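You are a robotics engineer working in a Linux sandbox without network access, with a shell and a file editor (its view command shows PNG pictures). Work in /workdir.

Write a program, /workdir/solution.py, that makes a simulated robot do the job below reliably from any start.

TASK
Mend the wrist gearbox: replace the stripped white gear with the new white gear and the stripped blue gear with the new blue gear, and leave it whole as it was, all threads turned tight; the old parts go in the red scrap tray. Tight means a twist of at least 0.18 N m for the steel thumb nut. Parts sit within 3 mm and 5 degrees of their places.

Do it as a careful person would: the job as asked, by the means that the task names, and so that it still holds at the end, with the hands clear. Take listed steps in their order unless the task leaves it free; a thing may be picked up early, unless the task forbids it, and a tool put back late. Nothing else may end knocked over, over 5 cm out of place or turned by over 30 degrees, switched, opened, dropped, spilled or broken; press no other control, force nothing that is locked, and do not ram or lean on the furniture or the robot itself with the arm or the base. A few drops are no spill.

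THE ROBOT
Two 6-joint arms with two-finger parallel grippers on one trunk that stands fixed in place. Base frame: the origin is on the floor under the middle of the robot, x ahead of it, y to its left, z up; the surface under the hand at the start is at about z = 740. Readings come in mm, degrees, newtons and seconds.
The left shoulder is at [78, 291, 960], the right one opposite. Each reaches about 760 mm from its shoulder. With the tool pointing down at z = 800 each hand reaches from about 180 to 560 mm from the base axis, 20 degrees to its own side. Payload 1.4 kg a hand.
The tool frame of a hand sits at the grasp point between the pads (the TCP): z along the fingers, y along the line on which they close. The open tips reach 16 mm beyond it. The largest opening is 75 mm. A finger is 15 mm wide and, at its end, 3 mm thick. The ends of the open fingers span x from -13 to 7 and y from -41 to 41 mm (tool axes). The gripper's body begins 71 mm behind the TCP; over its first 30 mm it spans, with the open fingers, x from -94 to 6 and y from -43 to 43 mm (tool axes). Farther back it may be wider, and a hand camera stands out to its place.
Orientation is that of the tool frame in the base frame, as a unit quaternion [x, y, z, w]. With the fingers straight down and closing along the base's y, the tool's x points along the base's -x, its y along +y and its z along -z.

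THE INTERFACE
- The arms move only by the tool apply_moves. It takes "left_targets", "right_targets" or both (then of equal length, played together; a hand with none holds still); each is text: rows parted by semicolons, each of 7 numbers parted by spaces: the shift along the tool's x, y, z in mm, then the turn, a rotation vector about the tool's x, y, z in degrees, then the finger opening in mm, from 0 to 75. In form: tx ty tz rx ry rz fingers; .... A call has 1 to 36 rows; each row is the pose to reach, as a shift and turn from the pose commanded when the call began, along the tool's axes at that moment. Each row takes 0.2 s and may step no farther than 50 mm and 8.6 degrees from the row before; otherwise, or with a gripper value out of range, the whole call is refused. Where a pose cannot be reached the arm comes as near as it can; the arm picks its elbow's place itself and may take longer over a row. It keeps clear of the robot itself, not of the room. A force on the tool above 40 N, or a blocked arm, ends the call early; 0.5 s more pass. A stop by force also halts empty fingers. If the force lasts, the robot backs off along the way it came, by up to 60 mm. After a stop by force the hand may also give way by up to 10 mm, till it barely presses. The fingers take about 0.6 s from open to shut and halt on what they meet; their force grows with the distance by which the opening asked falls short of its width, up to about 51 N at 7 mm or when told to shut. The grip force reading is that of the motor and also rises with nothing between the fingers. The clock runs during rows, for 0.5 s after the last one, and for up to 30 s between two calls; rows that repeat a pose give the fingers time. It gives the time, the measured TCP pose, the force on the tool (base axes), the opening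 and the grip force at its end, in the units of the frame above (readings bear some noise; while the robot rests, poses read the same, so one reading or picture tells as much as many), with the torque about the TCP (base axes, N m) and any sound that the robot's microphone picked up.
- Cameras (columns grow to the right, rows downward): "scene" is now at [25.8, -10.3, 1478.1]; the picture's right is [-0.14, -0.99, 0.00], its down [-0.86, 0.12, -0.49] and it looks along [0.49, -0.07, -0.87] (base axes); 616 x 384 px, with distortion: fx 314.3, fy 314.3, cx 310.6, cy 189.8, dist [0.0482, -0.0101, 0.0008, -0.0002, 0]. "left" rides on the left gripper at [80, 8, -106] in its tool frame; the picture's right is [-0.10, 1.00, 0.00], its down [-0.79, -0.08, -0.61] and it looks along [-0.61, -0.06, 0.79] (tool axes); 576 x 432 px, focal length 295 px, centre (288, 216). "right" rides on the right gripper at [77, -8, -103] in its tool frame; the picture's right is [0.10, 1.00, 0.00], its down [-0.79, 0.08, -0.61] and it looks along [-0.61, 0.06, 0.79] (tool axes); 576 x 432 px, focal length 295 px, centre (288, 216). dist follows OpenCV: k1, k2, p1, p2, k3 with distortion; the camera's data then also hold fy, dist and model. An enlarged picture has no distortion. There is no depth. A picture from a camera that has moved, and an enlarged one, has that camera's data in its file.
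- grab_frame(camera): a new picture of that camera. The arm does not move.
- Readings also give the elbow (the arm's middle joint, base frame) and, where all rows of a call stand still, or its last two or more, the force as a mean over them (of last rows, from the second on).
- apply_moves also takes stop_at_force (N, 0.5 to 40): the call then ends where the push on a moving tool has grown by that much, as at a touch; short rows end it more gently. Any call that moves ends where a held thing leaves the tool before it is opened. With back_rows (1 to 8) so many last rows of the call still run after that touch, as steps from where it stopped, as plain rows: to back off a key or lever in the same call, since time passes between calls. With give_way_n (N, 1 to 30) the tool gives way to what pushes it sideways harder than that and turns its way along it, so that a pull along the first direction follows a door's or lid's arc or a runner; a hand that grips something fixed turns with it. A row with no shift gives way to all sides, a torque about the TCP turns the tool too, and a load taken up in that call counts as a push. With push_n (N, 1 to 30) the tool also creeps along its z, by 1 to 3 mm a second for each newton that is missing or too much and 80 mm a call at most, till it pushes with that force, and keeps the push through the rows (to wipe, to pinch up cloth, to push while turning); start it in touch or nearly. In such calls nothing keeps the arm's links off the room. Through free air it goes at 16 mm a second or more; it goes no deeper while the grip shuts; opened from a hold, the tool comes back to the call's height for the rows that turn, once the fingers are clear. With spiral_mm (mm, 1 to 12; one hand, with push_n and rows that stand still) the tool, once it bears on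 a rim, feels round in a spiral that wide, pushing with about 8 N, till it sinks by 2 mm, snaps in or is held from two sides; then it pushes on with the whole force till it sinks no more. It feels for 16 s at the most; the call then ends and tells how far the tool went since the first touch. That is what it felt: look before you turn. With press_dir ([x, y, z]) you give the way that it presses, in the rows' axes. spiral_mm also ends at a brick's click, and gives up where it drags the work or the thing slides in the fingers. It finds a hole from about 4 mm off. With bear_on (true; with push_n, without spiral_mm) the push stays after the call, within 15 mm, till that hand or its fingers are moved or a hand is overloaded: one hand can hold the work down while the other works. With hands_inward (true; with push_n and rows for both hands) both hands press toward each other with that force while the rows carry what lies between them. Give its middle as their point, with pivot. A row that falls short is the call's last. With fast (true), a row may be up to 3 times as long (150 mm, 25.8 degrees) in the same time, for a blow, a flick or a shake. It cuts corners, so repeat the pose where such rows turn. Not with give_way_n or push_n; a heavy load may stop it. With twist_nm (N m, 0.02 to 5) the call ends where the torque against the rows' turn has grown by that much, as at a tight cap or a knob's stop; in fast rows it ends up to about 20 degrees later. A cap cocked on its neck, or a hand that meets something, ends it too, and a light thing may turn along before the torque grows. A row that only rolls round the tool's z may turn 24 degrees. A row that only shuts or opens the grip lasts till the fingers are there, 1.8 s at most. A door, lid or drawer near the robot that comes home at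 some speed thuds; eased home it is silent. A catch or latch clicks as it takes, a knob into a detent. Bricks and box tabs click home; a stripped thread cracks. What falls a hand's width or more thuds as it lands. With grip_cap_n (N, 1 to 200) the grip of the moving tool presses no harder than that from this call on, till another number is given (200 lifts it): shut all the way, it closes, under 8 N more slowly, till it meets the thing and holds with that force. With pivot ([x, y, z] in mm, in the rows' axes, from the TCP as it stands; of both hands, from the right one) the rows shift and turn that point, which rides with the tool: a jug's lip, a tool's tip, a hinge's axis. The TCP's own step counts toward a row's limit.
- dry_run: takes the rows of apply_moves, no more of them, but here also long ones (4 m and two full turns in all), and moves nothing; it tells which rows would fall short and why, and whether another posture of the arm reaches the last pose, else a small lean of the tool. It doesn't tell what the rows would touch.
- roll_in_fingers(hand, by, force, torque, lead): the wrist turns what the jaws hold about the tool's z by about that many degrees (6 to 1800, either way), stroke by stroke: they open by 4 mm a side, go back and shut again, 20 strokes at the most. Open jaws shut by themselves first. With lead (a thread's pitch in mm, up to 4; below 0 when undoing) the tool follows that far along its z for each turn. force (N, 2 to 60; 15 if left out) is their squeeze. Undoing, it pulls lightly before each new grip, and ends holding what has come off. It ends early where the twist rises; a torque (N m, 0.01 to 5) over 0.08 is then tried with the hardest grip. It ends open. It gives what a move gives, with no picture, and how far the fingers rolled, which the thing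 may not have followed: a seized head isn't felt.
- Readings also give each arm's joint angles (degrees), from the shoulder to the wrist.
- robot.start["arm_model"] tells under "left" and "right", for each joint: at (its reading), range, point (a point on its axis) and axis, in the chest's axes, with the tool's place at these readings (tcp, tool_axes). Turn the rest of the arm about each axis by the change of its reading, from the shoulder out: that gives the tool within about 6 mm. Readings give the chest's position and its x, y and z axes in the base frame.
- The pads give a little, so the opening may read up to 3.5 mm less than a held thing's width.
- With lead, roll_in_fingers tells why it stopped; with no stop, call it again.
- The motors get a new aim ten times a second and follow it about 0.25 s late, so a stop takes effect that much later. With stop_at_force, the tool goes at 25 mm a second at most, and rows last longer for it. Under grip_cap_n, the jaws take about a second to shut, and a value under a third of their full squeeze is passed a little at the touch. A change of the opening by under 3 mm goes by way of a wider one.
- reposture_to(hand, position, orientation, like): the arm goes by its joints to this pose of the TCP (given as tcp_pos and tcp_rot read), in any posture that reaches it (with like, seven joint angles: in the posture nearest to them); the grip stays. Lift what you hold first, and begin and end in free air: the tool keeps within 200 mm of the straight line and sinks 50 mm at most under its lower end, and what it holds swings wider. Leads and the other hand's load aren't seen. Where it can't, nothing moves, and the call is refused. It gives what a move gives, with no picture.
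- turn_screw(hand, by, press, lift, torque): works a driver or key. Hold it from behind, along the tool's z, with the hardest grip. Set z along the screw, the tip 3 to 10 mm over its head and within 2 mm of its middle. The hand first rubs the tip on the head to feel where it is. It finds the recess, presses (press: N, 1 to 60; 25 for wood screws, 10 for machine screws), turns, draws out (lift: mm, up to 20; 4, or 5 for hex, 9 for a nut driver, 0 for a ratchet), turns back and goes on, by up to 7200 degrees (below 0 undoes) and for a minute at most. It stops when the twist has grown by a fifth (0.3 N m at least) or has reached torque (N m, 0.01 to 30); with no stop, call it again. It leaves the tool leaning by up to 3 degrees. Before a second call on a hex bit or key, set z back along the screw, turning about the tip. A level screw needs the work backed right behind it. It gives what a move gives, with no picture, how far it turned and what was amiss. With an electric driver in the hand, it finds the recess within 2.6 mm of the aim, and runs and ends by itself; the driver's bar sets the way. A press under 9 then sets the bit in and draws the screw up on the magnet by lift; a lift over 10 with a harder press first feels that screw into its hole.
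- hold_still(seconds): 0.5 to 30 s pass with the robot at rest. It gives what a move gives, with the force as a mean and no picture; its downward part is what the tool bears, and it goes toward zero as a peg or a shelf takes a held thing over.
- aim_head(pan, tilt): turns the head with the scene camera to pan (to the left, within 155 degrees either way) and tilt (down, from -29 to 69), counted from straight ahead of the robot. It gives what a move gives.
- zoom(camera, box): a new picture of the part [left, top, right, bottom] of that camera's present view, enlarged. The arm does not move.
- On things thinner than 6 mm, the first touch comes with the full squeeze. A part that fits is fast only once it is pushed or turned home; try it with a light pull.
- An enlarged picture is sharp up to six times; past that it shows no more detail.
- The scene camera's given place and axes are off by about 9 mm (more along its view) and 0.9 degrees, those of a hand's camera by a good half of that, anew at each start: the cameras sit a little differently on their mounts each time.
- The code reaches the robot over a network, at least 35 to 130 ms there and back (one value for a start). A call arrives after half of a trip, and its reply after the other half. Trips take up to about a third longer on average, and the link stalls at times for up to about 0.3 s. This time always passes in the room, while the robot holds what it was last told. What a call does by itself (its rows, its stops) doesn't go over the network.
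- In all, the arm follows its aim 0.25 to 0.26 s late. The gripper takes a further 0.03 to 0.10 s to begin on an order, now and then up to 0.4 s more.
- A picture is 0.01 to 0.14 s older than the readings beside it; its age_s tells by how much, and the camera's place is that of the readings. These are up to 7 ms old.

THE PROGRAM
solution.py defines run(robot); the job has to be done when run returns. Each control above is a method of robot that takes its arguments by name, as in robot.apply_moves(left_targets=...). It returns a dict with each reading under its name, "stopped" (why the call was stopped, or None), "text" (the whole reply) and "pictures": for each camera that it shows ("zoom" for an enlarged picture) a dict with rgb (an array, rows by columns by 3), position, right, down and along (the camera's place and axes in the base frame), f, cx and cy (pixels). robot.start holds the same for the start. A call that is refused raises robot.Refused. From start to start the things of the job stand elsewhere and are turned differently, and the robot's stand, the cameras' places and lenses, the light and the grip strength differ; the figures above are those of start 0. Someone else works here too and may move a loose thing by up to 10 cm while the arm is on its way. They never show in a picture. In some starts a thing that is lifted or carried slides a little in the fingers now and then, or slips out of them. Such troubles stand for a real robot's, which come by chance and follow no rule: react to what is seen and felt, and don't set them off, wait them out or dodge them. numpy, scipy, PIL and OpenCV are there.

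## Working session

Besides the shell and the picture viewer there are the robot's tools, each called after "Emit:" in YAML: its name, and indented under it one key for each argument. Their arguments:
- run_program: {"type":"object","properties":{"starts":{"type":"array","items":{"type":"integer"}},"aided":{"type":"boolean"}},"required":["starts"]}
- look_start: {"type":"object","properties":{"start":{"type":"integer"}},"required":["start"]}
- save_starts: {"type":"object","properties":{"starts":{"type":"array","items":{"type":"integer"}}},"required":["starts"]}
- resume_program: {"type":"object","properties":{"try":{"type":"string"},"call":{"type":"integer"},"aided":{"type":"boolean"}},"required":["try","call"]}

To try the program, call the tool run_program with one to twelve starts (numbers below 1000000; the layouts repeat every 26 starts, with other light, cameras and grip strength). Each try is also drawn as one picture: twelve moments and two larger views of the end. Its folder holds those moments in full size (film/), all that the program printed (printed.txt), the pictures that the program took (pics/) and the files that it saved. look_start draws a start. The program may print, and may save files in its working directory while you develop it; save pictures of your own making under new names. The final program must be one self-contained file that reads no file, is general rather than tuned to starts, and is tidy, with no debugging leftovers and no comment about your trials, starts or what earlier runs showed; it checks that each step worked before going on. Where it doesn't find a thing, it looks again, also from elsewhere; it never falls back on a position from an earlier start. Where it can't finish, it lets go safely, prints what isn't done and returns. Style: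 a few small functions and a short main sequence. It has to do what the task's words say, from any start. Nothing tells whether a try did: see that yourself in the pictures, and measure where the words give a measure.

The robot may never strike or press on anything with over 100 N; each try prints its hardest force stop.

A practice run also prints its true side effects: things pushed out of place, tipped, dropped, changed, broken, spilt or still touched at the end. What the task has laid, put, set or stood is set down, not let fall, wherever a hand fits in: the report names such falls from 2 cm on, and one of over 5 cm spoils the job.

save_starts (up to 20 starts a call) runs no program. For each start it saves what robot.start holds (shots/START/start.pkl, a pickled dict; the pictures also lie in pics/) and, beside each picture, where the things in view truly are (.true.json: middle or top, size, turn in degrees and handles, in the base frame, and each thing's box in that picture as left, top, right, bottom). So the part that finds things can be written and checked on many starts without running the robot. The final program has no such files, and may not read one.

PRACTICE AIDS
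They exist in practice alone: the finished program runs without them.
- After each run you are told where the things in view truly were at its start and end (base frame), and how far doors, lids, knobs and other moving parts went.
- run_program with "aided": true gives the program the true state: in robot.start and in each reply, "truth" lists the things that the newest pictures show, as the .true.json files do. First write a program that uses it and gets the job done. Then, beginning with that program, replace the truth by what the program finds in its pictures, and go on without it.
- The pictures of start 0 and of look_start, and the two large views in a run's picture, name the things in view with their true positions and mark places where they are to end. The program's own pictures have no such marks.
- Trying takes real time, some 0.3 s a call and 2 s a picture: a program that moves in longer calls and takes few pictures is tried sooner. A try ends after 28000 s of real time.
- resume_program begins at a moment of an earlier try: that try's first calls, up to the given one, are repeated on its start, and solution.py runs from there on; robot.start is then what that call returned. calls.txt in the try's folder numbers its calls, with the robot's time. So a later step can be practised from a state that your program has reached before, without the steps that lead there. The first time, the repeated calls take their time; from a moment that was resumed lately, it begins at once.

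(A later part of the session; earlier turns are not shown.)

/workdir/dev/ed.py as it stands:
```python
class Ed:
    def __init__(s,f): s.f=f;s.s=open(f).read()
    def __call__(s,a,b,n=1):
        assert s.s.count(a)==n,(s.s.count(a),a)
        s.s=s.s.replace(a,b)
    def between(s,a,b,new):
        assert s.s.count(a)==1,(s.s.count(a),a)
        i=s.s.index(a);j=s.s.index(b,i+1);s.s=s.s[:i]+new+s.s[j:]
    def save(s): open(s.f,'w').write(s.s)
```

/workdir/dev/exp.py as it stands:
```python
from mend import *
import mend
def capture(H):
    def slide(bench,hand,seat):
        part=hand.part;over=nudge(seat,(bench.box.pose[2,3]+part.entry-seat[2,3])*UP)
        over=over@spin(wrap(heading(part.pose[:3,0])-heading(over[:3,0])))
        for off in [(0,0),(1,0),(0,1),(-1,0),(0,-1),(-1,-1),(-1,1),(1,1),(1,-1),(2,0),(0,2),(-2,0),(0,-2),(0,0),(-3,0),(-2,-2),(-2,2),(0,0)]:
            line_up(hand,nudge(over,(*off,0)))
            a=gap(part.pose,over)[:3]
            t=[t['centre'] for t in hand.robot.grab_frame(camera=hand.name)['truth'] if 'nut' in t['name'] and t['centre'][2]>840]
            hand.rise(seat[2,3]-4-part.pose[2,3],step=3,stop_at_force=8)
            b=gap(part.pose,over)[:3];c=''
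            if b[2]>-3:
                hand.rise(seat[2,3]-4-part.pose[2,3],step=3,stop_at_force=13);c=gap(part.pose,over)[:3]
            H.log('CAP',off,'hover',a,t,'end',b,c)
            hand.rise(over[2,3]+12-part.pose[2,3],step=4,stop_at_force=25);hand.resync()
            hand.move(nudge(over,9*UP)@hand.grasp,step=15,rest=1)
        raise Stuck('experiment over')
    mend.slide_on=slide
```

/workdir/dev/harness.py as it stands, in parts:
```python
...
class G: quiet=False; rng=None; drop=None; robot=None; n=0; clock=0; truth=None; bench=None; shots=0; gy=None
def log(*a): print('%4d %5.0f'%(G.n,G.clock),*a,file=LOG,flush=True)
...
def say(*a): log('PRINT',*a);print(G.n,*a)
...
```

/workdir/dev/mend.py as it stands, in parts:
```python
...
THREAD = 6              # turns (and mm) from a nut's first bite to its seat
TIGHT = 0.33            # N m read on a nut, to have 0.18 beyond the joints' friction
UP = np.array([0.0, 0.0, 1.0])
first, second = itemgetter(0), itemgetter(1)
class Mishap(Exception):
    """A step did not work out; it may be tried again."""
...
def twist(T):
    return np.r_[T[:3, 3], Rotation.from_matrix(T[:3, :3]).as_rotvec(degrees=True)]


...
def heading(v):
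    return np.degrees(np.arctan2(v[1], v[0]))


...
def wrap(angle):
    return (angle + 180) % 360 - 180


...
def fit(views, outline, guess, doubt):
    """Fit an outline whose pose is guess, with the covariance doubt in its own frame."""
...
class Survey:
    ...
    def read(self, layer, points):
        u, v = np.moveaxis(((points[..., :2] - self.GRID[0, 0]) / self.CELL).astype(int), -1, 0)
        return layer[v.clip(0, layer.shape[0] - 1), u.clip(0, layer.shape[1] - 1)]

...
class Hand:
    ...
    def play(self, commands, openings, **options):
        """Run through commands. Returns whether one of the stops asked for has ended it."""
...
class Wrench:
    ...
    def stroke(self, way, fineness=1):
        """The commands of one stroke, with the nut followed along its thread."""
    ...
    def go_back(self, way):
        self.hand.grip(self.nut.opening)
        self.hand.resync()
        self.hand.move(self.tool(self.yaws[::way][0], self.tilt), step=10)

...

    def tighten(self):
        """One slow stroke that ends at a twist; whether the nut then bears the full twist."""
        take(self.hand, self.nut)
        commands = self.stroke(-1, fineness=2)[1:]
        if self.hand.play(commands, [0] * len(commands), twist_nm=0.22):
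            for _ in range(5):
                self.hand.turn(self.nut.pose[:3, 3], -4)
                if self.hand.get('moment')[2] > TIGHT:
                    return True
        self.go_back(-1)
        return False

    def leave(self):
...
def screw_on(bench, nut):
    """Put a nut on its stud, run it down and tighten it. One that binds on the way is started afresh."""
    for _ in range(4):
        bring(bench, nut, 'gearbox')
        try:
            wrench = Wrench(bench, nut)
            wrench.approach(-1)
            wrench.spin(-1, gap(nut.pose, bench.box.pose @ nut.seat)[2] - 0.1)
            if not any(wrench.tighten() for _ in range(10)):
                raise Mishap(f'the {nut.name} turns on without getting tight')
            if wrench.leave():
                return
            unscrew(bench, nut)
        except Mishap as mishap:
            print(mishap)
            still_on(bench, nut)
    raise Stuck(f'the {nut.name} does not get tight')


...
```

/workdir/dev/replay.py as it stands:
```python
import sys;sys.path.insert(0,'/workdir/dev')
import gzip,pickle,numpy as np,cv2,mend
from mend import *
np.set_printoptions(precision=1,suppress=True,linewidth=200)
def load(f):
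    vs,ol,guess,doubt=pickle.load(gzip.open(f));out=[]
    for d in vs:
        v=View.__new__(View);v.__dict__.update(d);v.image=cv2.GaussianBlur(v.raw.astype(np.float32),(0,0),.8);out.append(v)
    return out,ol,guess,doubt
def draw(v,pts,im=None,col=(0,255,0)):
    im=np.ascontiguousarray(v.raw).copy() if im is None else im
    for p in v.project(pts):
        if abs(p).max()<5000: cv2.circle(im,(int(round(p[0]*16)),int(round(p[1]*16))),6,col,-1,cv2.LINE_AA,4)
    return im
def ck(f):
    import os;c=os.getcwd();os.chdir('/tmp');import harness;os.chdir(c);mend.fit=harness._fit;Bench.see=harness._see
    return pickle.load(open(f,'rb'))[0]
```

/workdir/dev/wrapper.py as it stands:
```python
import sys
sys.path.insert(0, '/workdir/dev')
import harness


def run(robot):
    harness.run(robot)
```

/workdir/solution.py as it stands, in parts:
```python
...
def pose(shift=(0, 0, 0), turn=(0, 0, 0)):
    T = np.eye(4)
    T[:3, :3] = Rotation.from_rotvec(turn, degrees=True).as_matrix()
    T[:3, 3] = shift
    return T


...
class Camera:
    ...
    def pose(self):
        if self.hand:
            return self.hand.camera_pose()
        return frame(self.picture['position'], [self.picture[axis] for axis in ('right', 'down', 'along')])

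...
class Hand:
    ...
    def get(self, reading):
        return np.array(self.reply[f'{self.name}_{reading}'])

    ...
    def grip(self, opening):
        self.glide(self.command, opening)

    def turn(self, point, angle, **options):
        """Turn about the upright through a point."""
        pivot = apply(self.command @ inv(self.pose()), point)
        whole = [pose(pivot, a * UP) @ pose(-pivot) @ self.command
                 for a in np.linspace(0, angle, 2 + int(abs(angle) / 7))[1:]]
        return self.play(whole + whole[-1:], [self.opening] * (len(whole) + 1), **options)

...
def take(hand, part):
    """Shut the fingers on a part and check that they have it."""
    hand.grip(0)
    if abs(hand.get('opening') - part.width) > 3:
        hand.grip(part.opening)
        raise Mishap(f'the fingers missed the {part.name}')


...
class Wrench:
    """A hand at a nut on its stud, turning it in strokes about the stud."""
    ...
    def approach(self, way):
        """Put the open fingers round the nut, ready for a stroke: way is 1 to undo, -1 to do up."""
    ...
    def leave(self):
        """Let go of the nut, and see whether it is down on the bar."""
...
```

View /workdir/runs/030_start189/film.png

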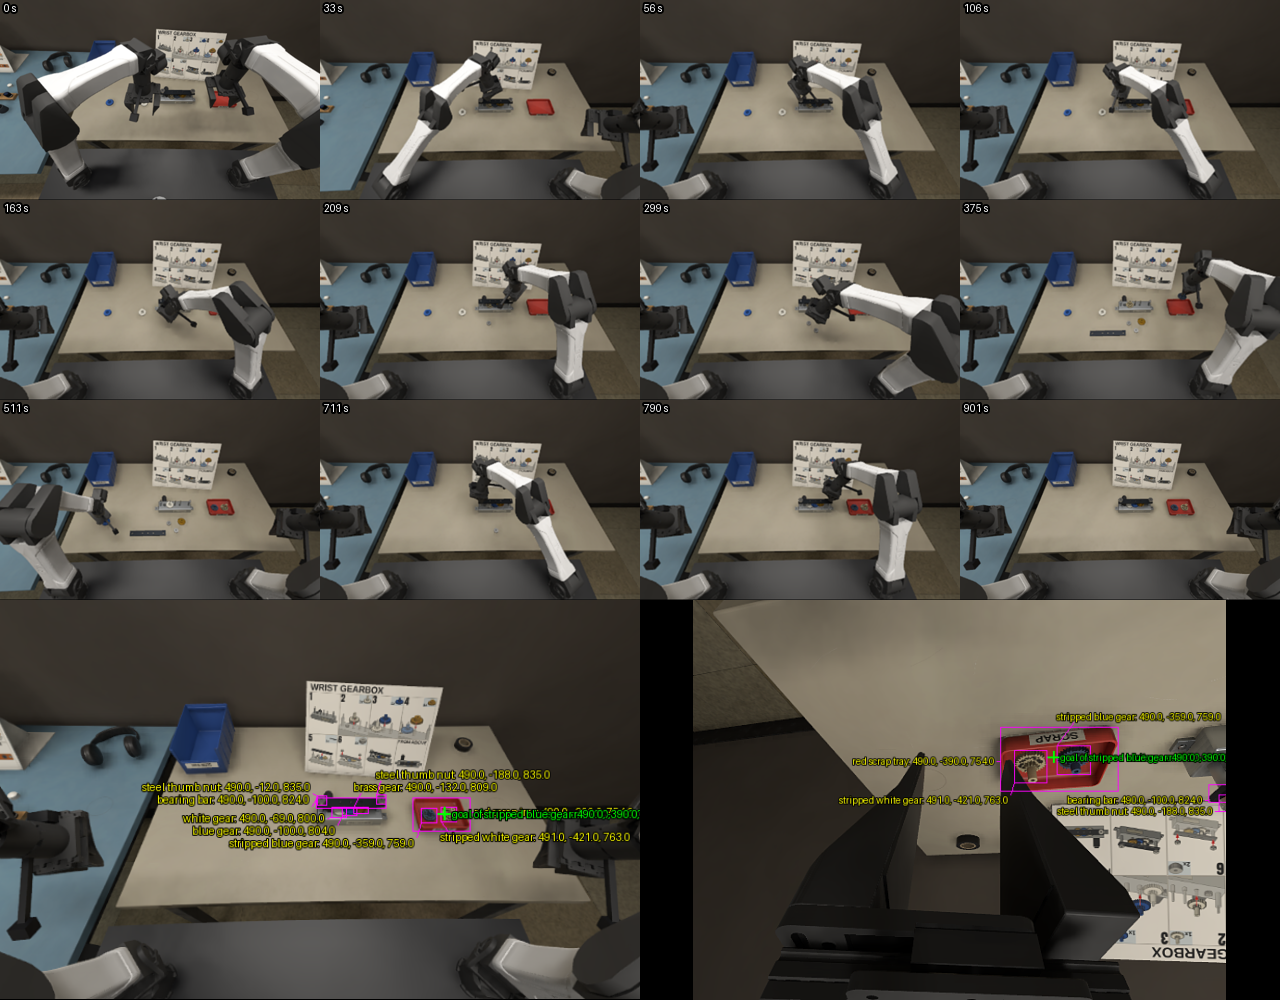

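```bash
cd /workdir; cp solution.py dev/mend_v5.py; cat >> dev/exp.py <<'EOF'


def breakaway(H):
    def measure(bench,nut,tag):
        w=Wrench(bench,nut);w.approach(1);take(w.hand,nut);out=[]
        for k in range(24):
            w.hand.turn(nut.pose[:3,3],2)
            t=[t for t in w.hand.robot.grab_frame(camera=w.hand.name)['truth'] if 'nut' in t['name'] and abs(t['centre'][1]-H.G.gy-nut.seat[1,3])<9]
            out.append('%.2f/%s'%(w.hand.get('moment')[2],[v for k,v in t[0].items() if 'yaw' in k or 'turn' in k] if t else ''))
        H.log('BREAK',tag,w.hand.name,' '.join(out))
        w.leave()
    def steps(bench):
        yield 'find',prepare
        for nut in bench.nuts[:1]:
            yield 'measure',measure,nut,'original'
            yield 'off',unscrew,nut
            yield 'aside',bring,nut,'table'
            yield 'on',screw_on,nut
            yield 'measure',measure,nut,'retightened'
    H.steps=steps
EOF
echo '{"exp":"breakaway"}' > dev/cfg.json; cp dev/wrapper.py solution.py
```

```text
(no output)
```

Emit:
run_program:
  starts: [1,5]
  aided: true

```text
start 1: the program ran to its end; ended at 409 s after 303 calls; force stops 0; side effects: none; picture: runs/031_start1/film.png
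truly, at the start (base frame, mm): white gear middle [398.0, 24.0, 759.0], turned -134.0 degrees; blue gear middle [575.0, -83.0, 755.0], turned 101.0 degrees; brass gear middle [490.0, -132.0, 809.0], turned -90.0 degrees; bearing bar middle [490.0, -100.0, 824.0], turned -90.0 degrees; steel thumb nut middle [490.0, -12.0, 835.0], turned -90.0 degrees; steel thumb nut middle [490.0, -188.0, 835.0], turned -90.0 degrees; stripped white gear middle [490.0, -69.0, 800.0], turned -90.0 degrees; stripped blue gear middle [490.0, -100.0, 804.0], turned -90.0 degrees; red scrap tray top [490.0, -390.0, 744.0], turned -90.0 degrees; red scrap tray middle [490.0, -390.0, 754.0], turned -90.0 degrees
truly, at the end (base frame, mm): white gear middle [398.0, 24.0, 759.0], turned -134.0 degrees; blue gear middle [575.0, -83.0, 755.0], turned 101.0 degrees; brass gear middle [490.0, -132.0, 809.0], turned -90.0 degrees; bearing bar middle [490.0, -100.0, 824.0], turned -90.0 degrees; steel thumb nut middle [490.0, -12.0, 836.0], turned 137.0 degrees; steel thumb nut middle [490.0, -188.0, 835.0], turned -90.0 degrees; stripped white gear middle [490.0, -69.0, 800.0], turned -90.0 degrees; stripped blue gear middle [490.0, -100.0, 804.0], turned -90.0 degrees; red scrap tray top [490.0, -390.0, 744.0], turned -90.0 degrees; red scrap tray middle [490.0, -390.0, 754.0], turned -90.0 degrees
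301 done

start 5: the program ran to its end; ended at 407 s after 291 calls; force stops 0; side effects: none; picture: runs/031_start5/film.png
truly, at the start (base frame, mm): white gear middle [565.0, 20.0, 759.0], turned 180.0 degrees; blue gear middle [433.0, 227.0, 755.0], turned -168.0 degrees; brass gear middle [490.0, -182.0, 809.0], turned -90.0 degrees; bearing bar middle [490.0, -150.0, 824.0], turned -90.0 degrees; steel thumb nut middle [490.0, -62.0, 835.0], turned -90.0 degrees; steel thumb nut middle [490.0, -238.0, 835.0], turned -90.0 degrees; stripped white gear middle [490.0, -119.0, 800.0], turned -90.0 degrees; stripped blue gear middle [490.0, -150.0, 804.0], turned -90.0 degrees; red scrap tray top [490.0, -440.0, 744.0], turned -90.0 degrees; red scrap tray middle [490.0, -440.0, 754.0], turned -90.0 degrees
truly, at the end (base frame, mm): white gear middle [565.0, 20.0, 759.0], turned 180.0 degrees; blue gear middle [433.0, 227.0, 755.0], turned -168.0 degrees; brass gear middle [490.0, -182.0, 809.0], turned -90.0 degrees; bearing bar middle [490.0, -150.0, 824.0], turned -90.0 degrees; steel thumb nut middle [490.0, -62.0, 836.0], turned 134.0 degrees; steel thumb nut middle [490.0, -238.0, 835.0], turned -90.0 degrees; stripped white gear middle [490.0, -119.0, 800.0], turned -90.0 degrees; stripped blue gear middle [490.0, -150.0, 804.0], turned -90.0 degrees; red scrap tray top [490.0, -440.0, 744.0], turned -90.0 degrees; red scrap tray middle [490.0, -440.0, 754.0], turned -90.0 degrees
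289 done
```

```bash
cd /workdir; cp dev/mend_v5.py solution.py; echo '{}' > dev/cfg.json; grep -h BREAK runs/031*/log.txt | tr -d '[]' | sed 's/\.0 / /g'; for s in 1 5; do grep -A8 "> tighten" runs/031_start$s/log.txt | grep " app " | tail -7 | cut -c1-130; done
```

```text
  98    82 BREAK original right -0.07/-89 -0.04/-86 -0.05/-85 -0.02/-83 -0.06/-81 -0.05/-79 -0.02/-77 -0.04/-75 -0.11/-73 -0.02/-70 -0.06/-69 -0.04/-67 -0.03/-65 -0.06/-63 -0.06/-61 -0.03/-59 -0.02/-57 -0.02/-55 -0.02/-53 -0.04/-51 -0.04/-50 0.00/-47 -0.01/-45 -0.01/-43.0
 293   398 BREAK retightened right -0.13/92 -0.24/94 -0.19/95 -0.28/97 -0.16/100 -0.13/102 -0.12/103 -0.05/105 -0.09/107 -0.06/109 -0.16/112 -0.04/113 -0.04/115 -0.07/118 -0.09/120 -0.04/122 -0.08/123 -0.05/125 -0.02/127 -0.09/129 -0.02/131 -0.06/133 -0.03/135 -0.02/137.0
  98    86 BREAK original right -0.07/-88 -0.09/-87 -0.14/-85 -0.09/-83 -0.08/-80 -0.08/-79 -0.08/-77 -0.08/-75 -0.09/-73 -0.05/-71 -0.08/-69 -0.05/-67 -0.13/-65 -0.07/-63 -0.05/-61 -0.06/-59 -0.09/-57 -0.11/-55 -0.09/-53 -0.06/-51 -0.12/-49 -0.08/-47 -0.09/-45 -0.12/-44.0
 281   396 BREAK retightened right -0.27/89 -0.24/91 -0.24/93 -0.23/94 -0.23/96 -0.25/98 -0.23/100 -0.16/102 -0.14/104 -0.11/106 -0.13/108 -0.13/110 -0.07/112 -0.10/114 -0.06/116 -0.05/118 -0.12/119 -0.09/122 -0.08/124 -0.13/126 -0.06/128 -0.08/130 -0.11/132 -0.10/134.0
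 221   350   . r app 1 0 0 0 -0 -0 -0 0  => [489.9 -12.4 851.5] o 24.5 F [5. 2. 1.] Mz 0.01 e56 
 222   353   . r app 20 -9 5 3 45 -0 111 0 {'twist_nm': 0.22} => [485.5 -10.5 852.3] o 24.3 F [3. 2. 1.] Mz -0.1 e68 stopped in ro
 223   354   . r app 2 -0 0 0 2 0 4 0  => [484.9  -9.8 852.3] o 24.3 F [6. 2. 3.] Mz 0.28 e69 
 224   355   . r app 2 -0 0 0 2 0 4 0  => [484.8  -9.7 852.1] o 24.3 F [2. 1. 1.] Mz 0.3 e69 
 225   356   . r app 2 -0 0 0 2 0 4 0  => [483.9  -8.6 852.3] o 24.3 F [-1. -2. -0.] Mz 0.37 e69 
 226   357   . r app 1 0 0 0 0 0 0 38  => [484.1  -9.6 851.3] o 38.3 F [2. 1. 0.] Mz 0.05 e69 
 227   358   . r app 2 -23 -1 -51 -0 0 0 38  => [485.7  -8.7 906.7] o 38.3 F [-3. -2. -2.] Mz 0.06 e59 
 209   348   . r app 20 -8 2 4 45 -2 111 0 {'twist_nm': 0.22} => [486.4 -73.9 846.9] o 24.1 F [1. 0. 1.] Mz -0.08 e70 stopped in r
 210   349   . r app 2 -0 0 0 1 -0 4 0  => [486.2 -73.7 846.6] o 24.1 F [4. 1. 2.] Mz 0.21 e71 
 211   350   . r app 2 -0 0 0 1 -0 4 0  => [486.4 -73.9 846.4] o 24.1 F [-2. -2. -0.] Mz 0.27 e71 
 212   351   . r app 2 0 0 0 1 -0 4 0  => [486.7 -74.2 846.4] o 24.1 F [-2. -2. -0.] Mz 0.32 e72 
 213   352   . r app 2 0 0 -0 1 -0 4 0  => [486.7 -73.6 846.5] o 24.1 F [-2. -1. -1.] Mz 0.39 e73 
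 214   353   . r app 1 0 0 0 -0 0 -0 38  => [486.8 -72.7 848.2] o 38.2 F [-2. -0. -0.] Mz 0.07 e73 
 215   354   . r app 2 -17 4 -49 -0 -0 -0 38  => [485.9 -74.  898.1] o 38.2 F [-5. -2. -1.] Mz 0.02 e65 
```

```bash
cd /workdir; cat >> dev/exp.py <<'EOF'


def curve(H):
    def measure(bench,nut):
        w=Wrench(bench,nut);w.approach(-1)
        def angle():
            t=[t for t in w.hand.robot.grab_frame(camera=w.hand.name)['truth'] if 'nut' in t['name'] and abs(t['centre'][1]-H.G.gy-nut.seat[1,3])<9]
            return ' '.join('%d'%v for k,v in t[0].items() if 'yaw' in k or 'turn' in k) if t else ''
        take(w.hand,nut);w.hand.turn(nut.pose[:3,3],-30)
        w.hand.grip(nut.opening);w.hand.turn(nut.pose[:3,3],0.01);take(w.hand,nut)
        w.hand.turn(nut.pose[:3,3],30)
        for limit in (0.33,0.48,0.65):
            out=[];n=0
            for k in range(26):
                w.hand.turn(nut.pose[:3,3],-4);n+=1;m=w.hand.get('moment')[2]
                out.append('%.2f/%s'%(m,angle())+(' SOUND' if 'crack' in w.hand.reply['text'] else ''))
                if m>limit: break
            H.log('CURVE on',limit,w.hand.name,' '.join(out));out=[]
            w.hand.grip(nut.opening);take(w.hand,nut)
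            for k in range(min(n,14)):
                w.hand.turn(nut.pose[:3,3],4);out.append('%.2f/%s'%(w.hand.get('moment')[2],angle()))
            H.log('CURVE off',limit,w.hand.name,' '.join(out))
        w.leave()
    def measure(bench,nut):
        w=Wrench(bench,nut);w.approach(-1)
        def angle():
            t=[t for t in w.hand.robot.grab_frame(camera=w.hand.name)['truth'] if 'nut' in t['name'] and abs(t['centre'][1]-H.G.gy-nut.seat[1,3])<9]
            return ' '.join('%d'%v for k,v in t[0].items() if 'yaw' in k or 'turn' in k) if t else ''
        take(w.hand,nut)
        for limit in (0.33,0.48,0.65):
            out=[];n=0
            for k in range(26):
                w.hand.turn(nut.pose[:3,3],-4);n+=1;m=w.hand.get('moment')[2]
                out.append('%.2f/%s'%(m,angle())+(' SOUND' if 'crack' in w.hand.reply['text'] else ''))
                if m>limit: break
            H.log('CURVE on',limit,w.hand.name,' '.join(out));out=[]
            w.hand.grip(nut.opening);take(w.hand,nut)
            for k in range(n):
                w.hand.turn(nut.pose[:3,3],4);out.append('%.2f/%s'%(w.hand.get('moment')[2],angle()))
            H.log('CURVE off',limit,w.hand.name,' '.join(out))
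        w.leave()
    def steps(bench):
        yield 'find',prepare
        for nut in bench.nuts: yield 'measure',measure,nut
    H.steps=steps
EOF
echo '{"exp":"curve"}' > dev/cfg.json; cp dev/wrapper.py solution.py
```

```text
(no output)
```

Emit:
run_program:
  starts: [0,2]
  aided: true

```text
start 0: the program ran to its end; ended at 267 s after 355 calls; force stops 0; side effects: none; picture: runs/032_start0/film.png
truly, at the start (base frame, mm): white gear middle [495.0, 230.0, 759.0], turned -79.0 degrees; blue gear middle [401.0, 212.0, 755.0], turned -150.0 degrees; brass gear middle [490.0, 18.0, 809.0], turned -90.0 degrees; bearing bar middle [490.0, 50.0, 824.0], turned -90.0 degrees; steel thumb nut middle [490.0, 138.0, 835.0], turned -90.0 degrees; steel thumb nut middle [490.0, -38.0, 835.0], turned -90.0 degrees; stripped white gear middle [490.0, 82.0, 800.0], turned -90.0 degrees; stripped blue gear middle [490.0, 50.0, 804.0], turned -90.0 degrees; red scrap tray top [490.0, -240.0, 744.0], turned -90.0 degrees; red scrap tray middle [490.0, -240.0, 754.0], turned -90.0 degrees; leaflet middle [683.0, 128.0, 873.0], turned -99.0 degrees
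truly, at the end (base frame, mm): white gear middle [495.0, 230.0, 759.0], turned -79.0 degrees; blue gear middle [401.0, 212.0, 755.0], turned -150.0 degrees; brass gear middle [490.0, 18.0, 809.0], turned -90.0 degrees; bearing bar middle [490.0, 50.0, 824.0], turned -90.0 degrees; steel thumb nut middle [490.0, 138.0, 835.0], turned -101.0 degrees; steel thumb nut middle [490.0, -38.0, 836.0], turned -47.0 degrees; stripped white gear middle [490.0, 82.0, 800.0], turned -90.0 degrees; stripped blue gear middle [490.0, 50.0, 804.0], turned -90.0 degrees; red scrap tray top [490.0, -240.0, 744.0], turned -90.0 degrees; red scrap tray middle [490.0, -240.0, 754.0], turned -90.0 degrees
353 done

start 2: the program ran to its end; ended at 247 s after 340 calls; force stops 0; side effects: none; picture: runs/032_start2/film.png
truly, at the start (base frame, mm): white gear middle [370.0, -44.0, 759.0], turned -78.0 degrees; blue gear middle [467.0, 181.0, 755.0], turned 163.0 degrees; brass gear middle [490.0, -82.0, 809.0], turned -90.0 degrees; bearing bar middle [490.0, -50.0, 824.0], turned -90.0 degrees; steel thumb nut middle [490.0, 38.0, 835.0], turned -90.0 degrees; steel thumb nut middle [490.0, -138.0, 835.0], turned -90.0 degrees; stripped white gear middle [490.0, -19.0, 800.0], turned -90.0 degrees; stripped blue gear middle [490.0, -50.0, 804.0], turned -90.0 degrees; red scrap tray top [490.0, -340.0, 744.0], turned -90.0 degrees; red scrap tray middle [490.0, -340.0, 754.0], turned -90.0 degrees
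truly, at the end (base frame, mm): white gear middle [370.0, -44.0, 759.0], turned -78.0 degrees; blue gear middle [467.0, 181.0, 755.0], turned 163.0 degrees; brass gear middle [490.0, -82.0, 809.0], turned -90.0 degrees; bearing bar middle [490.0, -50.0, 824.0], turned -90.0 degrees; steel thumb nut middle [490.0, 38.0, 835.0], turned -79.0 degrees; steel thumb nut middle [490.0, -138.0, 835.0], turned -91.0 degrees; stripped white gear middle [490.0, -19.0, 800.0], turned -90.0 degrees; stripped blue gear middle [490.0, -50.0, 804.0], turned -90.0 degrees; red scrap tray top [490.0, -340.0, 744.0], turned -90.0 degrees; red scrap tray middle [490.0, -340.0, 754.0], turned -90.0 degrees
338 done
```

```bash
cd /workdir; cp dev/mend_v5.py solution.py; echo '{}' > dev/cfg.json; grep -h CURVE runs/032*/log.txt | cut -c12-
```

```text
CURVE on 0.33 left 0.06/-93 0.13/-97 0.20/-101 0.28/-105 0.29/-108 0.34/-112
CURVE off 0.33 left -0.25/-111 -0.26/-108 -0.16/-104 -0.14/-99 -0.08/-95 -0.07/-91
CURVE on 0.48 left 0.09/-94 0.09/-98 0.24/-102 0.34/-105 0.28/-109 0.40/-113 0.36/-116 0.49/-120
CURVE off 0.48 left -0.34/-120 -0.24/-119 -0.36/-119 -0.37/-118 -0.36/-113 -0.24/-109 -0.24/-105 -0.10/-100
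CURVE on 0.65 left 0.19/-102 0.22/-105 0.25/-108 0.31/-111 0.52/-113 0.45/-116 0.51/-120 0.65/-123 0.64/-125 0.68/-128
CURVE off 0.65 left -0.29/-128 -0.23/-127 -0.38/-127 -0.42/-127 -0.42/-123 -0.43/-119 -0.49/-115 -0.28/-110 -0.13/-106 -0.15/-101
CURVE on 0.33 right 0.05/-93 0.25/-97 0.18/-100 0.26/-104 0.32/-108 0.41/-111
CURVE off 0.33 right -0.26/-109 -0.26/-105 -0.16/-101 -0.13/-97 -0.12/-92 -0.03/-88
CURVE on 0.48 right 0.07/-91 0.10/-94 0.11/-98 0.13/-102 0.26/-105 0.27/-109 0.36/-112 0.45/-116 0.46/-118 0.41/-118 0.40/-118 0.43/-119 0.53/-120
CURVE off 0.48 right -0.14/-120 -0.31/-119 -0.37/-118 -0.31/-114 -0.34/-110 -0.32/-105 -0.22/-101 -0.10/-97 -0.11/-93 -0.12/-89 -0.08/-85 -0.07/-80 -0.11/-77
CURVE on 0.65 right 0.01/-80 0.03/-82 0.07/-87 0.11/-91 0.16/-94 0.21/-98 0.18/-101 0.27/-104 0.30/-107 0.37/-110 0.43/-113 0.49/-116 0.58/-119 0.63/-121 0.64/-124 0.45/-124 0.56/-124 0.51/-125 0.42/-125 0.36/-125 0.38/-126 0.65/-126 0.70/-127
CURVE off 0.65 right -0.34/-127 -0.29/-127 -0.41/-127 -0.51/-125 -0.44/-121 -0.46/-117 -0.34/-113 -0.34/-108 -0.25/-104 -0.18/-100 -0.15/-95 -0.15/-91 -0.09/-87 -0.09/-83 -0.07/-79 -0.08/-75 -0.04/-71 -0.04/-67 -0.03/-63 -0.02/-58 -0.05/-55 -0.08/-51 -0.07/-47
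CURVE on 0.33 left 0.09/-94 0.13/-98 0.30/-101 0.20/-104 0.28/-107 0.29/-111 0.45/-114
CURVE off 0.33 left -0.26/-113 -0.25/-109 -0.20/-104 -0.15/-100 -0.09/-97 -0.10/-92 -0.07/-88
CURVE on 0.48 left 0.08/-90 0.11/-94 0.16/-98 0.22/-101 0.24/-105 0.28/-108 0.36/-112 0.35/-114 0.33/-114 0.34/-114 0.45/-116 0.53/-119
CURVE off 0.48 left -0.20/-119 -0.34/-119 -0.41/-115 -0.32/-111 -0.26/-107 -0.22/-102 -0.14/-98 -0.10/-94 -0.13/-89 -0.13/-86 -0.04/-81 -0.04/-78
CURVE on 0.65 left 0.08/-80 0.01/-83 0.10/-87 0.09/-91 0.14/-95 0.17/-98 0.22/-102 0.30/-106 0.33/-109 0.38/-112 0.46/-115 0.53/-119 0.57/-122 0.65/-124 0.67/-127
CURVE off 0.65 left -0.32/-127 -0.29/-127 -0.38/-126 -0.55/-125 -0.51/-121 -0.41/-117 -0.34/-113 -0.31/-108 -0.20/-104 -0.17/-100 -0.14/-96 -0.19/-92 -0.10/-87 -0.12/-83 -0.07/-79
CURVE on 0.33 right 0.09/-93 0.18/-96 0.22/-100 0.20/-103 0.24/-105 0.36/-108
CURVE off 0.33 right -0.27/-107 -0.23/-104 -0.12/-100 -0.14/-96 -0.13/-91 -0.13/-87
CURVE on 0.48 right 0.08/-90 0.12/-94 0.14/-97 0.34/-101 0.21/-104 0.26/-108 0.31/-111 0.34/-114 0.45/-117 0.52/-120
CURVE off 0.48 right -0.17/-120 -0.34/-120 -0.56/-119 -0.34/-115 -0.31/-111 -0.25/-107 -0.17/-102 -0.09/-98 -0.10/-94 -0.11/-89
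CURVE on 0.65 right 0.10/-92 0.12/-96 0.09/-99 0.23/-102 0.17/-105 0.30/-108 0.36/-111 0.43/-114 0.45/-117 0.48/-120 0.62/-122 0.70/-125
CURVE off 0.65 right -0.43/-125 -0.28/-125 -0.32/-124 -0.45/-124 -0.42/-120 -0.47/-116 -0.42/-112 -0.28/-108 -0.23/-104 -0.22/-99 -0.09/-95 -0.10/-91
```

```bash
cd /workdir; cat > /tmp/e2.py <<'EOF'
from ed import Ed
rep=Ed('dev/mend.py')
rep('''TIGHT = 0.33            # N m read on a nut, to have 0.18 beyond the joints' friction
''','''TIGHT = 0.38            # N m read on a nut, to be sure of 0.18 beyond the joints' friction
FIRM = 0.45             # N m read on a nut, at which it is turned no farther
''')
rep('''    def tighten(self):
        """One slow stroke that ends at a twist; whether the nut then bears the full twist."""
        take(self.hand, self.nut)
        commands = self.stroke(-1, fineness=2)[1:]
        if self.hand.play(commands, [0] * len(commands), twist_nm=0.22):
            for _ in range(5):
                self.hand.turn(self.nut.pose[:3, 3], -4)
                if self.hand.get('moment')[2] > TIGHT:
                    return True
        self.go_back(-1)
        return False
''','''    def wind(self):
        """One slow stroke, which goes on in small steps once the nut bears; the torque at its end."""
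        take(self.hand, self.nut)
        commands, torques = self.stroke(-1, fineness=2)[1:], [0, 0]
        if self.hand.play(commands, [0] * len(commands), twist_nm=0.22):
            spare = wrap(heading(-self.hand.pose()[:3, 0]) - self.yaws[0])
            for _ in range(min(8, 3 + int(spare / 4))):
                self.hand.turn(self.nut.pose[:3, 3], -4)
                torques.append(self.hand.get('moment')[2])
                if np.mean(torques[-2:]) > FIRM:
                    break
        return np.mean(torques[-2:])

    def tighten(self):
        """Wind the nut till it is tight; the torque that it bears."""
        for _ in range(10):
            torque = self.wind()
            if torque > TIGHT:
                return torque
            self.go_back(-1)
        raise Mishap(f'the {self.nut.name} turns on without getting tight')
''')
rep('''            if not any(wrench.tighten() for _ in range(10)):
                raise Mishap(f'the {nut.name} turns on without getting tight')
            if wrench.leave():
                return
''','''            torque = wrench.tighten()
            if wrench.leave():
                print(f'The {nut.name} is down on the bar and tight: {torque:.2f} N m read.')
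                return
''')
rep.save()
EOF
PYTHONPATH=dev python3 /tmp/e2.py; cat >> dev/exp.py <<'EOF'


def firm(H):
    def measure(bench,nut):
        w=Wrench(bench,nut);w.approach(-1)
        H.say(nut.name,w.hand.name,'%.2f'%w.tighten(),w.leave())
    def steps(bench):
        yield 'find',prepare
        for nut in bench.nuts: yield 'measure',measure,nut
    H.steps=steps
EOF
echo '{"exp":"firm"}' > dev/cfg.json; cp dev/wrapper.py solution.py
```

```text
(no output)
```

Emit:
run_program:
  starts: [3,4,6,11]
  aided: true

```text
start 3: the program ran to its end; ended at 131 s after 108 calls; force stops 0; side effects: none; picture: runs/033_start3/film.png
truly, at the start (base frame, mm): white gear middle [515.0, 283.0, 759.0], turned 161.0 degrees; blue gear middle [367.0, 131.0, 755.0], turned 6.0 degrees; brass gear middle [490.0, 18.0, 809.0], turned -90.0 degrees; bearing bar middle [490.0, 50.0, 824.0], turned -90.0 degrees; steel thumb nut middle [490.0, 138.0, 835.0], turned -90.0 degrees; steel thumb nut middle [490.0, -38.0, 835.0], turned -90.0 degrees; stripped white gear middle [490.0, 81.0, 800.0], turned -90.0 degrees; stripped blue gear middle [490.0, 50.0, 804.0], turned -90.0 degrees; red scrap tray top [490.0, -240.0, 744.0], turned -90.0 degrees; red scrap tray middle [490.0, -240.0, 754.0], turned -90.0 degrees
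truly, at the end (base frame, mm): white gear middle [515.0, 283.0, 759.0], turned 161.0 degrees; blue gear middle [367.0, 131.0, 755.0], turned 6.0 degrees; brass gear middle [490.0, 18.0, 809.0], turned -90.0 degrees; bearing bar middle [490.0, 50.0, 824.0], turned -90.0 degrees; steel thumb nut middle [490.0, 138.0, 835.0], turned -121.0 degrees; steel thumb nut middle [490.0, -38.0, 835.0], turned -122.0 degrees; stripped white gear middle [490.0, 81.0, 800.0], turned -90.0 degrees; stripped blue gear middle [490.0, 50.0, 804.0], turned -90.0 degrees; red scrap tray top [490.0, -240.0, 744.0], turned -90.0 degrees; red scrap tray middle [490.0, -240.0, 754.0], turned -90.0 degrees
65 left thumb nut left 0.51 True
106 right thumb nut right 0.48 True
106 done

start 4: the program ran to its end; ended at 138 s after 109 calls; force stops 0; side effects: none; picture: runs/033_start4/film.png
truly, at the start (base frame, mm): white gear middle [345.0, 274.0, 759.0], turned -6.0 degrees; blue gear middle [386.0, -2.0, 755.0], turned 58.0 degrees; brass gear middle [490.0, -82.0, 809.0], turned -90.0 degrees; bearing bar middle [490.0, -50.0, 824.0], turned -90.0 degrees; steel thumb nut middle [490.0, 38.0, 835.0], turned -90.0 degrees; steel thumb nut middle [490.0, -138.0, 835.0], turned -90.0 degrees; stripped white gear middle [490.0, -19.0, 800.0], turned -90.0 degrees; stripped blue gear middle [490.0, -50.0, 804.0], turned -90.0 degrees; red scrap tray top [490.0, -340.0, 744.0], turned -90.0 degrees; red scrap tray middle [490.0, -340.0, 754.0], turned -90.0 degrees
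truly, at the end (base frame, mm): white gear middle [345.0, 274.0, 759.0], turned -6.0 degrees; blue gear middle [386.0, -2.0, 755.0], turned 58.0 degrees; brass gear middle [490.0, -82.0, 809.0], turned -90.0 degrees; bearing bar middle [490.0, -50.0, 824.0], turned -90.0 degrees; steel thumb nut middle [490.0, 38.0, 835.0], turned -121.0 degrees; steel thumb nut middle [490.0, -138.0, 835.0], turned -118.0 degrees; stripped white gear middle [490.0, -19.0, 800.0], turned -90.0 degrees; stripped blue gear middle [490.0, -50.0, 804.0], turned -90.0 degrees; red scrap tray top [490.0, -340.0, 744.0], turned -90.0 degrees; red scrap tray middle [490.0, -340.0, 754.0], turned -90.0 degrees
78 left thumb nut left 0.50 True
107 right thumb nut right 0.51 True
107 done

start 6: the program ran to its end; ended at 122 s after 99 calls; force stops 0; side effects: none; picture: runs/033_start6/film.png
truly, at the start (base frame, mm): white gear middle [562.0, 266.0, 759.0], turned 156.0 degrees; blue gear middle [588.0, 352.0, 755.0], turned -68.0 degrees; brass gear middle [490.0, 18.0, 809.0], turned -90.0 degrees; bearing bar middle [490.0, 50.0, 824.0], turned -90.0 degrees; steel thumb nut middle [490.0, 138.0, 835.0], turned -90.0 degrees; steel thumb nut middle [490.0, -38.0, 835.0], turned -90.0 degrees; stripped white gear middle [490.0, 81.0, 800.0], turned -90.0 degrees; stripped blue gear middle [490.0, 50.0, 804.0], turned -90.0 degrees; red scrap tray top [490.0, -240.0, 744.0], turned -90.0 degrees; red scrap tray middle [490.0, -240.0, 754.0], turned -90.0 degrees
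truly, at the end (base frame, mm): white gear middle [562.0, 266.0, 759.0], turned 156.0 degrees; blue gear middle [588.0, 352.0, 755.0], turned -68.0 degrees; brass gear middle [490.0, 18.0, 809.0], turned -90.0 degrees; bearing bar middle [490.0, 50.0, 824.0], turned -90.0 degrees; steel thumb nut middle [490.0, 138.0, 835.0], turned -119.0 degrees; steel thumb nut middle [490.0, -38.0, 835.0], turned -119.0 degrees; stripped white gear middle [490.0, 81.0, 800.0], turned -90.0 degrees; stripped blue gear middle [490.0, 50.0, 804.0], turned -90.0 degrees; red scrap tray top [490.0, -240.0, 744.0], turned -90.0 degrees; red scrap tray middle [490.0, -240.0, 754.0], turned -90.0 degrees
17 the right camera does not make out the gearbox
69 left thumb nut left 0.46 True
97 right thumb nut right 0.52 True
97 done

start 11: the program ran to its end; ended at 112 s after 95 calls; force stops 0; side effects: none; picture: runs/033_start11/film.png
truly, at the start (base frame, mm): white gear middle [381.0, 21.0, 759.0], turned -105.0 degrees; blue gear middle [416.0, 376.0, 755.0], turned -72.0 degrees; brass gear middle [490.0, 18.0, 809.0], turned -90.0 degrees; bearing bar middle [490.0, 50.0, 824.0], turned -90.0 degrees; steel thumb nut middle [490.0, 138.0, 835.0], turned -90.0 degrees; steel thumb nut middle [490.0, -38.0, 835.0], turned -90.0 degrees; stripped white gear middle [490.0, 81.0, 800.0], turned -90.0 degrees; stripped blue gear middle [490.0, 50.0, 804.0], turned -90.0 degrees; red scrap tray top [490.0, -240.0, 744.0], turned -90.0 degrees; red scrap tray middle [490.0, -240.0, 754.0], turned -90.0 degrees; leaflet middle [727.0, 140.0, 873.0], turned -107.0 degrees
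truly, at the end (base frame, mm): white gear middle [381.0, 21.0, 759.0], turned -105.0 degrees; blue gear middle [416.0, 376.0, 755.0], turned -72.0 degrees; brass gear middle [490.0, 18.0, 809.0], turned -90.0 degrees; bearing bar middle [490.0, 50.0, 824.0], turned -90.0 degrees; steel thumb nut middle [490.0, 138.0, 835.0], turned -123.0 degrees; steel thumb nut middle [490.0, -38.0, 835.0], turned -118.0 degrees; stripped white gear middle [490.0, 81.0, 800.0], turned -90.0 degrees; stripped blue gear middle [490.0, 50.0, 804.0], turned -90.0 degrees; red scrap tray top [490.0, -240.0, 744.0], turned -90.0 degrees; red scrap tray middle [490.0, -240.0, 754.0], turned -90.0 degrees
66 left thumb nut left 0.51 True
93 right thumb nut right 0.46 True
93 done
```

```bash
cd /workdir; cp dev/mend.py solution.py; echo '{}' > dev/cfg.json; for f in runs/033*/log.txt; do echo $f; awk '/> tighten/{p=1;printf "  "} /PRINT/{if(p)print "";p=0} p&&/ app /&&/ 0 +(\{|=>)/{for(i=1;i<=NF;i++)if($i=="Mz")printf "%s ",$(i+1)}' $f; done
```

```text
runs/033_start11/log.txt
  0.02 -0.06 0.25 0.3 0.39 0.37 0.51 0.5 
  0.05 -0.12 0.2 0.3 0.35 0.5 0.42 
runs/033_start3/log.txt
  0.09 -0.03 0.21 0.3 0.4 0.44 0.57 
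  0.01 -0.05 0.24 0.3 0.32 0.23 0.21 0.17 0.29 0.41 -0.04 -0.17 0.29 0.33 0.28 0.27 0.46 0.51 
runs/033_start4/log.txt
  -0.01 -0.08 0.22 0.26 0.36 0.35 0.49 0.4 0.37 0.35 0.04 -0.16 0.33 0.28 0.3 0.45 0.55 
  0.04 -0.1 0.12 0.25 0.24 0.33 0.2 0.46 0.56 
runs/033_start6/log.txt
  0.02 -0.17 0.27 0.26 0.22 0.42 0.5 
  0.07 -0.05 0.17 0.23 0.3 0.38 0.52 0.52 
```

```bash
cd /workdir; sed -n 1,40p runs/033_start6/log.txt | cut -c1-200; ls runs/033_start6/ov | head -20; grep -c "does not make out" runs/02[2-9]*/printed.txt runs/03*/printed.txt | grep -v ":0"
```

```text
   0     0 ==== STEP 0 find real 0
   0     0 > find gearbox red scrap tray new white gear new blue gear
   1     1   . l rep 1   => [ 288.7  167.5 1000.3] o 75.0 F [-1.  1. -0.] Mz 0.04 e93 
   2     4   . l app 12 56 301 49 -3 -22 -15 75  => [233.6 467.6 950.2] o 75.0 F [-1. -3. -1.] Mz 0.04 e125 
   3     5   . r rep 1   => [ 267.8  -54.7 1000.2] o 75.0 F [0. 1. 1.] Mz 0.0 e79 
   4     8   . r app 15 35 -414 50 3 -22 15 75  => [ 233.2 -467.7  948.9] o 75.0 F [0. 1. 0.] Mz -0.02 e125 
   9    10 see scene gearbox 0.75 [460.3  54.5 741.2] lean [-0.2  0.8] d [-1.7 -1.5  1.2 -0.2  0.8  0. ] 
  10    10 see scene red scrap tray 0.86 [ 456.8 -233.8  743.5] lean [0.2 0.8] d [-3.2  0.2  3.5  0.2  0.8  0.3] est-true [-4.1  1.6  3.2]
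  11    10 see scene new white gear 0.81 [532.  271.9 738.6] lean [-0.1  1.1] d [ 0.  -0.1 -1.4 -0.1  1.1  0.4] est-true [-0.6  1.4 -1.4]
  12    10 see scene new blue gear 0.71 [555.  356.1 742.3] lean [-0.3  1. ] d [ 3.   2.1  2.3 -0.2  1.   3.8] est-true [-3.7 -0.4  1.8]
  13    22   . r app 19 6 514 52 -13 0 -33 50  => [379.9  24.  900.2] o 49.9 F [1. 2. 1.] Mz -0.03 e81 
  15    23 mount right 0.77 [  87.    -6.1 -115.7]
  17    23 orient right 0.45 d [ 0.  0.  0. -0. -0. -0.] off [ 0.  0.  0. -0. -0. -0.]
  17    23 PRINT the right camera does not make out the gearbox
  18    27   . r app 8 -51 -46 20 -21 0 -52 50  => [448.   -0.1 901.2] o 49.9 F [3. 3. 2.] Mz 0.02 e63 
  20    28 mount right 0.88 [  86.9   -5.9 -115.4]
  22    28 orient right 0.69 d [-30.2   1.8  -1.4   1.3  -0.2   1.1] off [-30.2   1.8  -1.4   1.3  -0.2   1.1]
  23    32   . r app 10 -40 22 14 28 1 65 50  => [436.8  46.  902.4] o 49.9 F [-4. -4. -1.] Mz 0.02 e50 
  26    34 orient right 0.67 d [-0.3 -0.  -0.2  0.1  0.6  0.1] off [-31.5   1.6  -2.1   1.3   0.7   1.1]
  27    36   . r app 6 36 -67 -13 -13 -0 -32 50  => [405.4 -24.5 901.1] o 49.9 F [2. 2. 0.] Mz -0.02 e86 
  30    37 orient right 0.65 d [-0.5  0.7  1.8 -0.1 -0.1  0. ] off [-31.7   2.4   0.1   1.3   0.3   1.3]
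  31    42   . r app 17 351 -249 -180 20 2 53 50  => [ 264.8 -467.4  946.9] o 49.9 F [-0.  0. -1.] Mz -0.06 e121 
  32    46   . l app 15 -17 -415 61 12 -0 28 50  => [377.5  77.7 899.6] o 49.9 F [-3.  2. -1.] Mz -0.01 e103 
  34    47 mount left 0.73 [  77.9   12.3 -107.4]
  36    47 orient left 0.71 d [-30.3   3.7   4.1  -0.5  -0.2   1.2] off [-30.3   3.7   4.1  -0.5  -0.2   1.2]
  37    50   . l app 4 -56 -14 28 -7 0 -17 50  => [434.8  47.2 895.4] o 49.9 F [-2.  2. -1.] Mz 0.0 e80 
  40    51 orient left 0.71 d [-1.  -1.7 -2.8  0.1 -0.3 -0.2] off [-30.9   2.1   2.3  -0.4  -0.7   1. ]
  41    54   . l app 10 -35 54 11 26 -1 65 50  => [470.4 102.6 898.2] o 49.9 F [-4.  1. -1.] Mz -0.01 e78 
  44    55 orient left 0.78 d [ 0.3  0.6 -0.1 -0.2 -0.3  0.2] off [-31.    3.7   1.9  -0.1  -0.3   1.2]
  44    55 ==== STEP 1 measure real 83
  44    55 > approach -1
  45    59   . l app 6 26 29 -16 -17 1 -42 38  => [485.3 141.5 901.3] o 37.9 F [-3.  1. -0.] Mz -0.06 e82 
  46    60   . l app 2 9 0 24 0 0 -0 38  => [485.3 141.3 878.3] o 37.9 F [ 1. -0.  1.] Mz -0.06 e86 
  49    61 orient left 0.74 d [-0.4 -1.  -0.2 -0.  -0.1 -0.2] off [-30.8   2.4   2.1  -0.4  -0.7   1. ]
  50    64   . l app 8 3 -4 14 -23 1 -56 38  => [486.3 136.5 863.1] o 37.9 F [-4.  3. -0.] Mz 0.0 e76 
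  51    66   . l app 4 5 -0 14 -0 0 0 38 {'stop_at_force': 8} => [486.  136.7 848.2] o 37.9 F [ 0. -0.  2.] Mz -0.01 e78 
  52    67   . l app 1 0 0 0 0 -0 -0 0  => [486.4 136.2 848.2] o 24.4 F [-0.  0.  1.] Mz 0.03 e78 
  53    68   . l app 1 0 0 0 -0 0 0 38  => [486.4 136.7 847.8] o 38.4 F [-2.  2.  0.] Mz 0.02 e78 
  53    68 > tighten
  54    69   . l app 1 0 0 0 0 0 0 0  => [487.  136.  847.8] o 24.4 F [-0.  1.  0.] Mz 0.02 e78 
0009.jpg
0009.pkl.gz
0010.jpg
0010.pkl.gz
0011.jpg
0011.pkl.gz
0012.jpg
0012.pkl.gz
0015.jpg
0015.pkl.gz
0017.jpg
0017.pkl.gz
0020.jpg
0020.pkl.gz
0022.jpg
0022.pkl.gz
0026.jpg
0026.pkl.gz
0030.jpg
0030.pkl.gz
runs/022_start3/printed.txt:1
runs/025_start14/printed.txt:6
runs/033_start6/printed.txt:1
```

View /workdir/runs/033_start6/ov/0017.jpg

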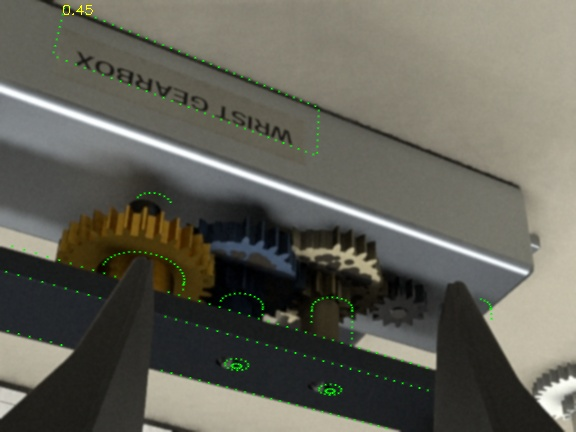

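```bash
cd /workdir; for f in runs/0{18,19,2,3}*/log.txt; do grep -m1 "orient.*off" $f >/dev/null && grep "orient" $f | awk '$5>0.5' | head -1 | sed 's/.*off \[//; s/\]//' | awk -v f=$f '{sub(/.*start/,"",f); sub(/\/.*/,"",f); print f,$1,$2,$3}'; done | sort -u -k1,1n | awk '{printf "%s:(%s,%s) ",$1,$2,$3; sx+=$2*$2; sy+=$3*$3; n++} END{print "\nrms",sqrt(sx/n),sqrt(sy/n),n}'
cat > /tmp/f.py <<'EOF'
import sys;sys.path.insert(0,'/workdir/dev')
from replay import *
import time
for f in ('runs/033_start6/ov/0017.pkl.gz','runs/033_start6/ov/0022.pkl.gz','runs/033_start6/ov/0036.pkl.gz'):
    vs,ol,g,db=load(f);print(f,np.sqrt(np.diag(db)))
    for k in (1,1.5,2.2):
        d=db.copy();d[:2,:2]*=k;t=time.time();T,s,_=fit(vs,ol,g,d);print(k,'%.2f'%s,twist(inv(g)@T),'%.1fs'%(time.time()-t))
EOF
python3 /tmp/f.py
```

```text
0:(-11.3,2.) 1:(0.2,2.7) 2:(20.1,0.5) 3:(1.3,13.3) 4:(-4.7,-9.2) 5:(17.9,7.4) 6:(-27.6,4.8) 8:(-7.6,4.5) 10:(-4.5,-0.6) 11:(-12.8,15.6) 12:(7.1,-5.5) 13:(6.8,-6.8) 14:(-11.9,15.7) 15:(13.1,9.7) 17:(-30.1,-7.1) 18:(11.9,31.4) 19:(-2.,11.9) 20:(-1.9,-2.3) 21:(10.2,-11.9) 22:(4.1,5.) 23:(-17.6,-30.2) 24:(3.6,-15.1) 25:(12.6,1.8) 57:(-17.2,10.6) 68:(-11.4,2.) 
rms 13.2254 12.0689 25
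runs/033_start6/ov/0017.pkl.gz [30.2 31.1 22.9  3.5  3.3  3.9]
1 0.45 [25.  -4.9  9.6 -0.5  1.  -1.6] 1.4s
1.5 0.58 [38.4 -5.7  4.7 -0.7 -2.5 -0.9] 1.0s
2.2 0.58 [38.5 -5.6  4.7 -0.7 -2.6 -0.8] 1.7s
runs/033_start6/ov/0022.pkl.gz [32.8 30.8 23.3  3.3  3.9  4. ]
1 0.69 [30.5 -6.  -0.1 -1.4  0.3 -1.1] 0.4s
1.5 0.69 [30.5 -6.  -0.1 -1.4  0.3 -1.1] 0.5s
2.2 0.69 [30.5 -6.  -0.1 -1.4  0.3 -1.1] 0.5s
runs/033_start6/ov/0036.pkl.gz [30.9 30.3 21.2  3.4  3.4  3.9]
1 0.71 [29.  -4.  -4.9  0.5  0.4 -1.2] 0.4s
1.5 0.71 [28.9 -4.  -4.9  0.5  0.4 -1.2] 0.8s
2.2 0.71 [29.  -4.  -4.9  0.5  0.4 -1.2] 0.8sgrep: runs/019*/log.txt: No such file or directory
```

```bash
cd /workdir; cp dev/mend.py solution.py; cp dev/mend.py dev/mend_v6.py; python3 -c "import solution; print('ok')"; awk 'length>120' solution.py | wc -l; md5sum solution.py
```

```text
ok
0
e028016d20abc8cc6078a53193b79706  solution.py
```

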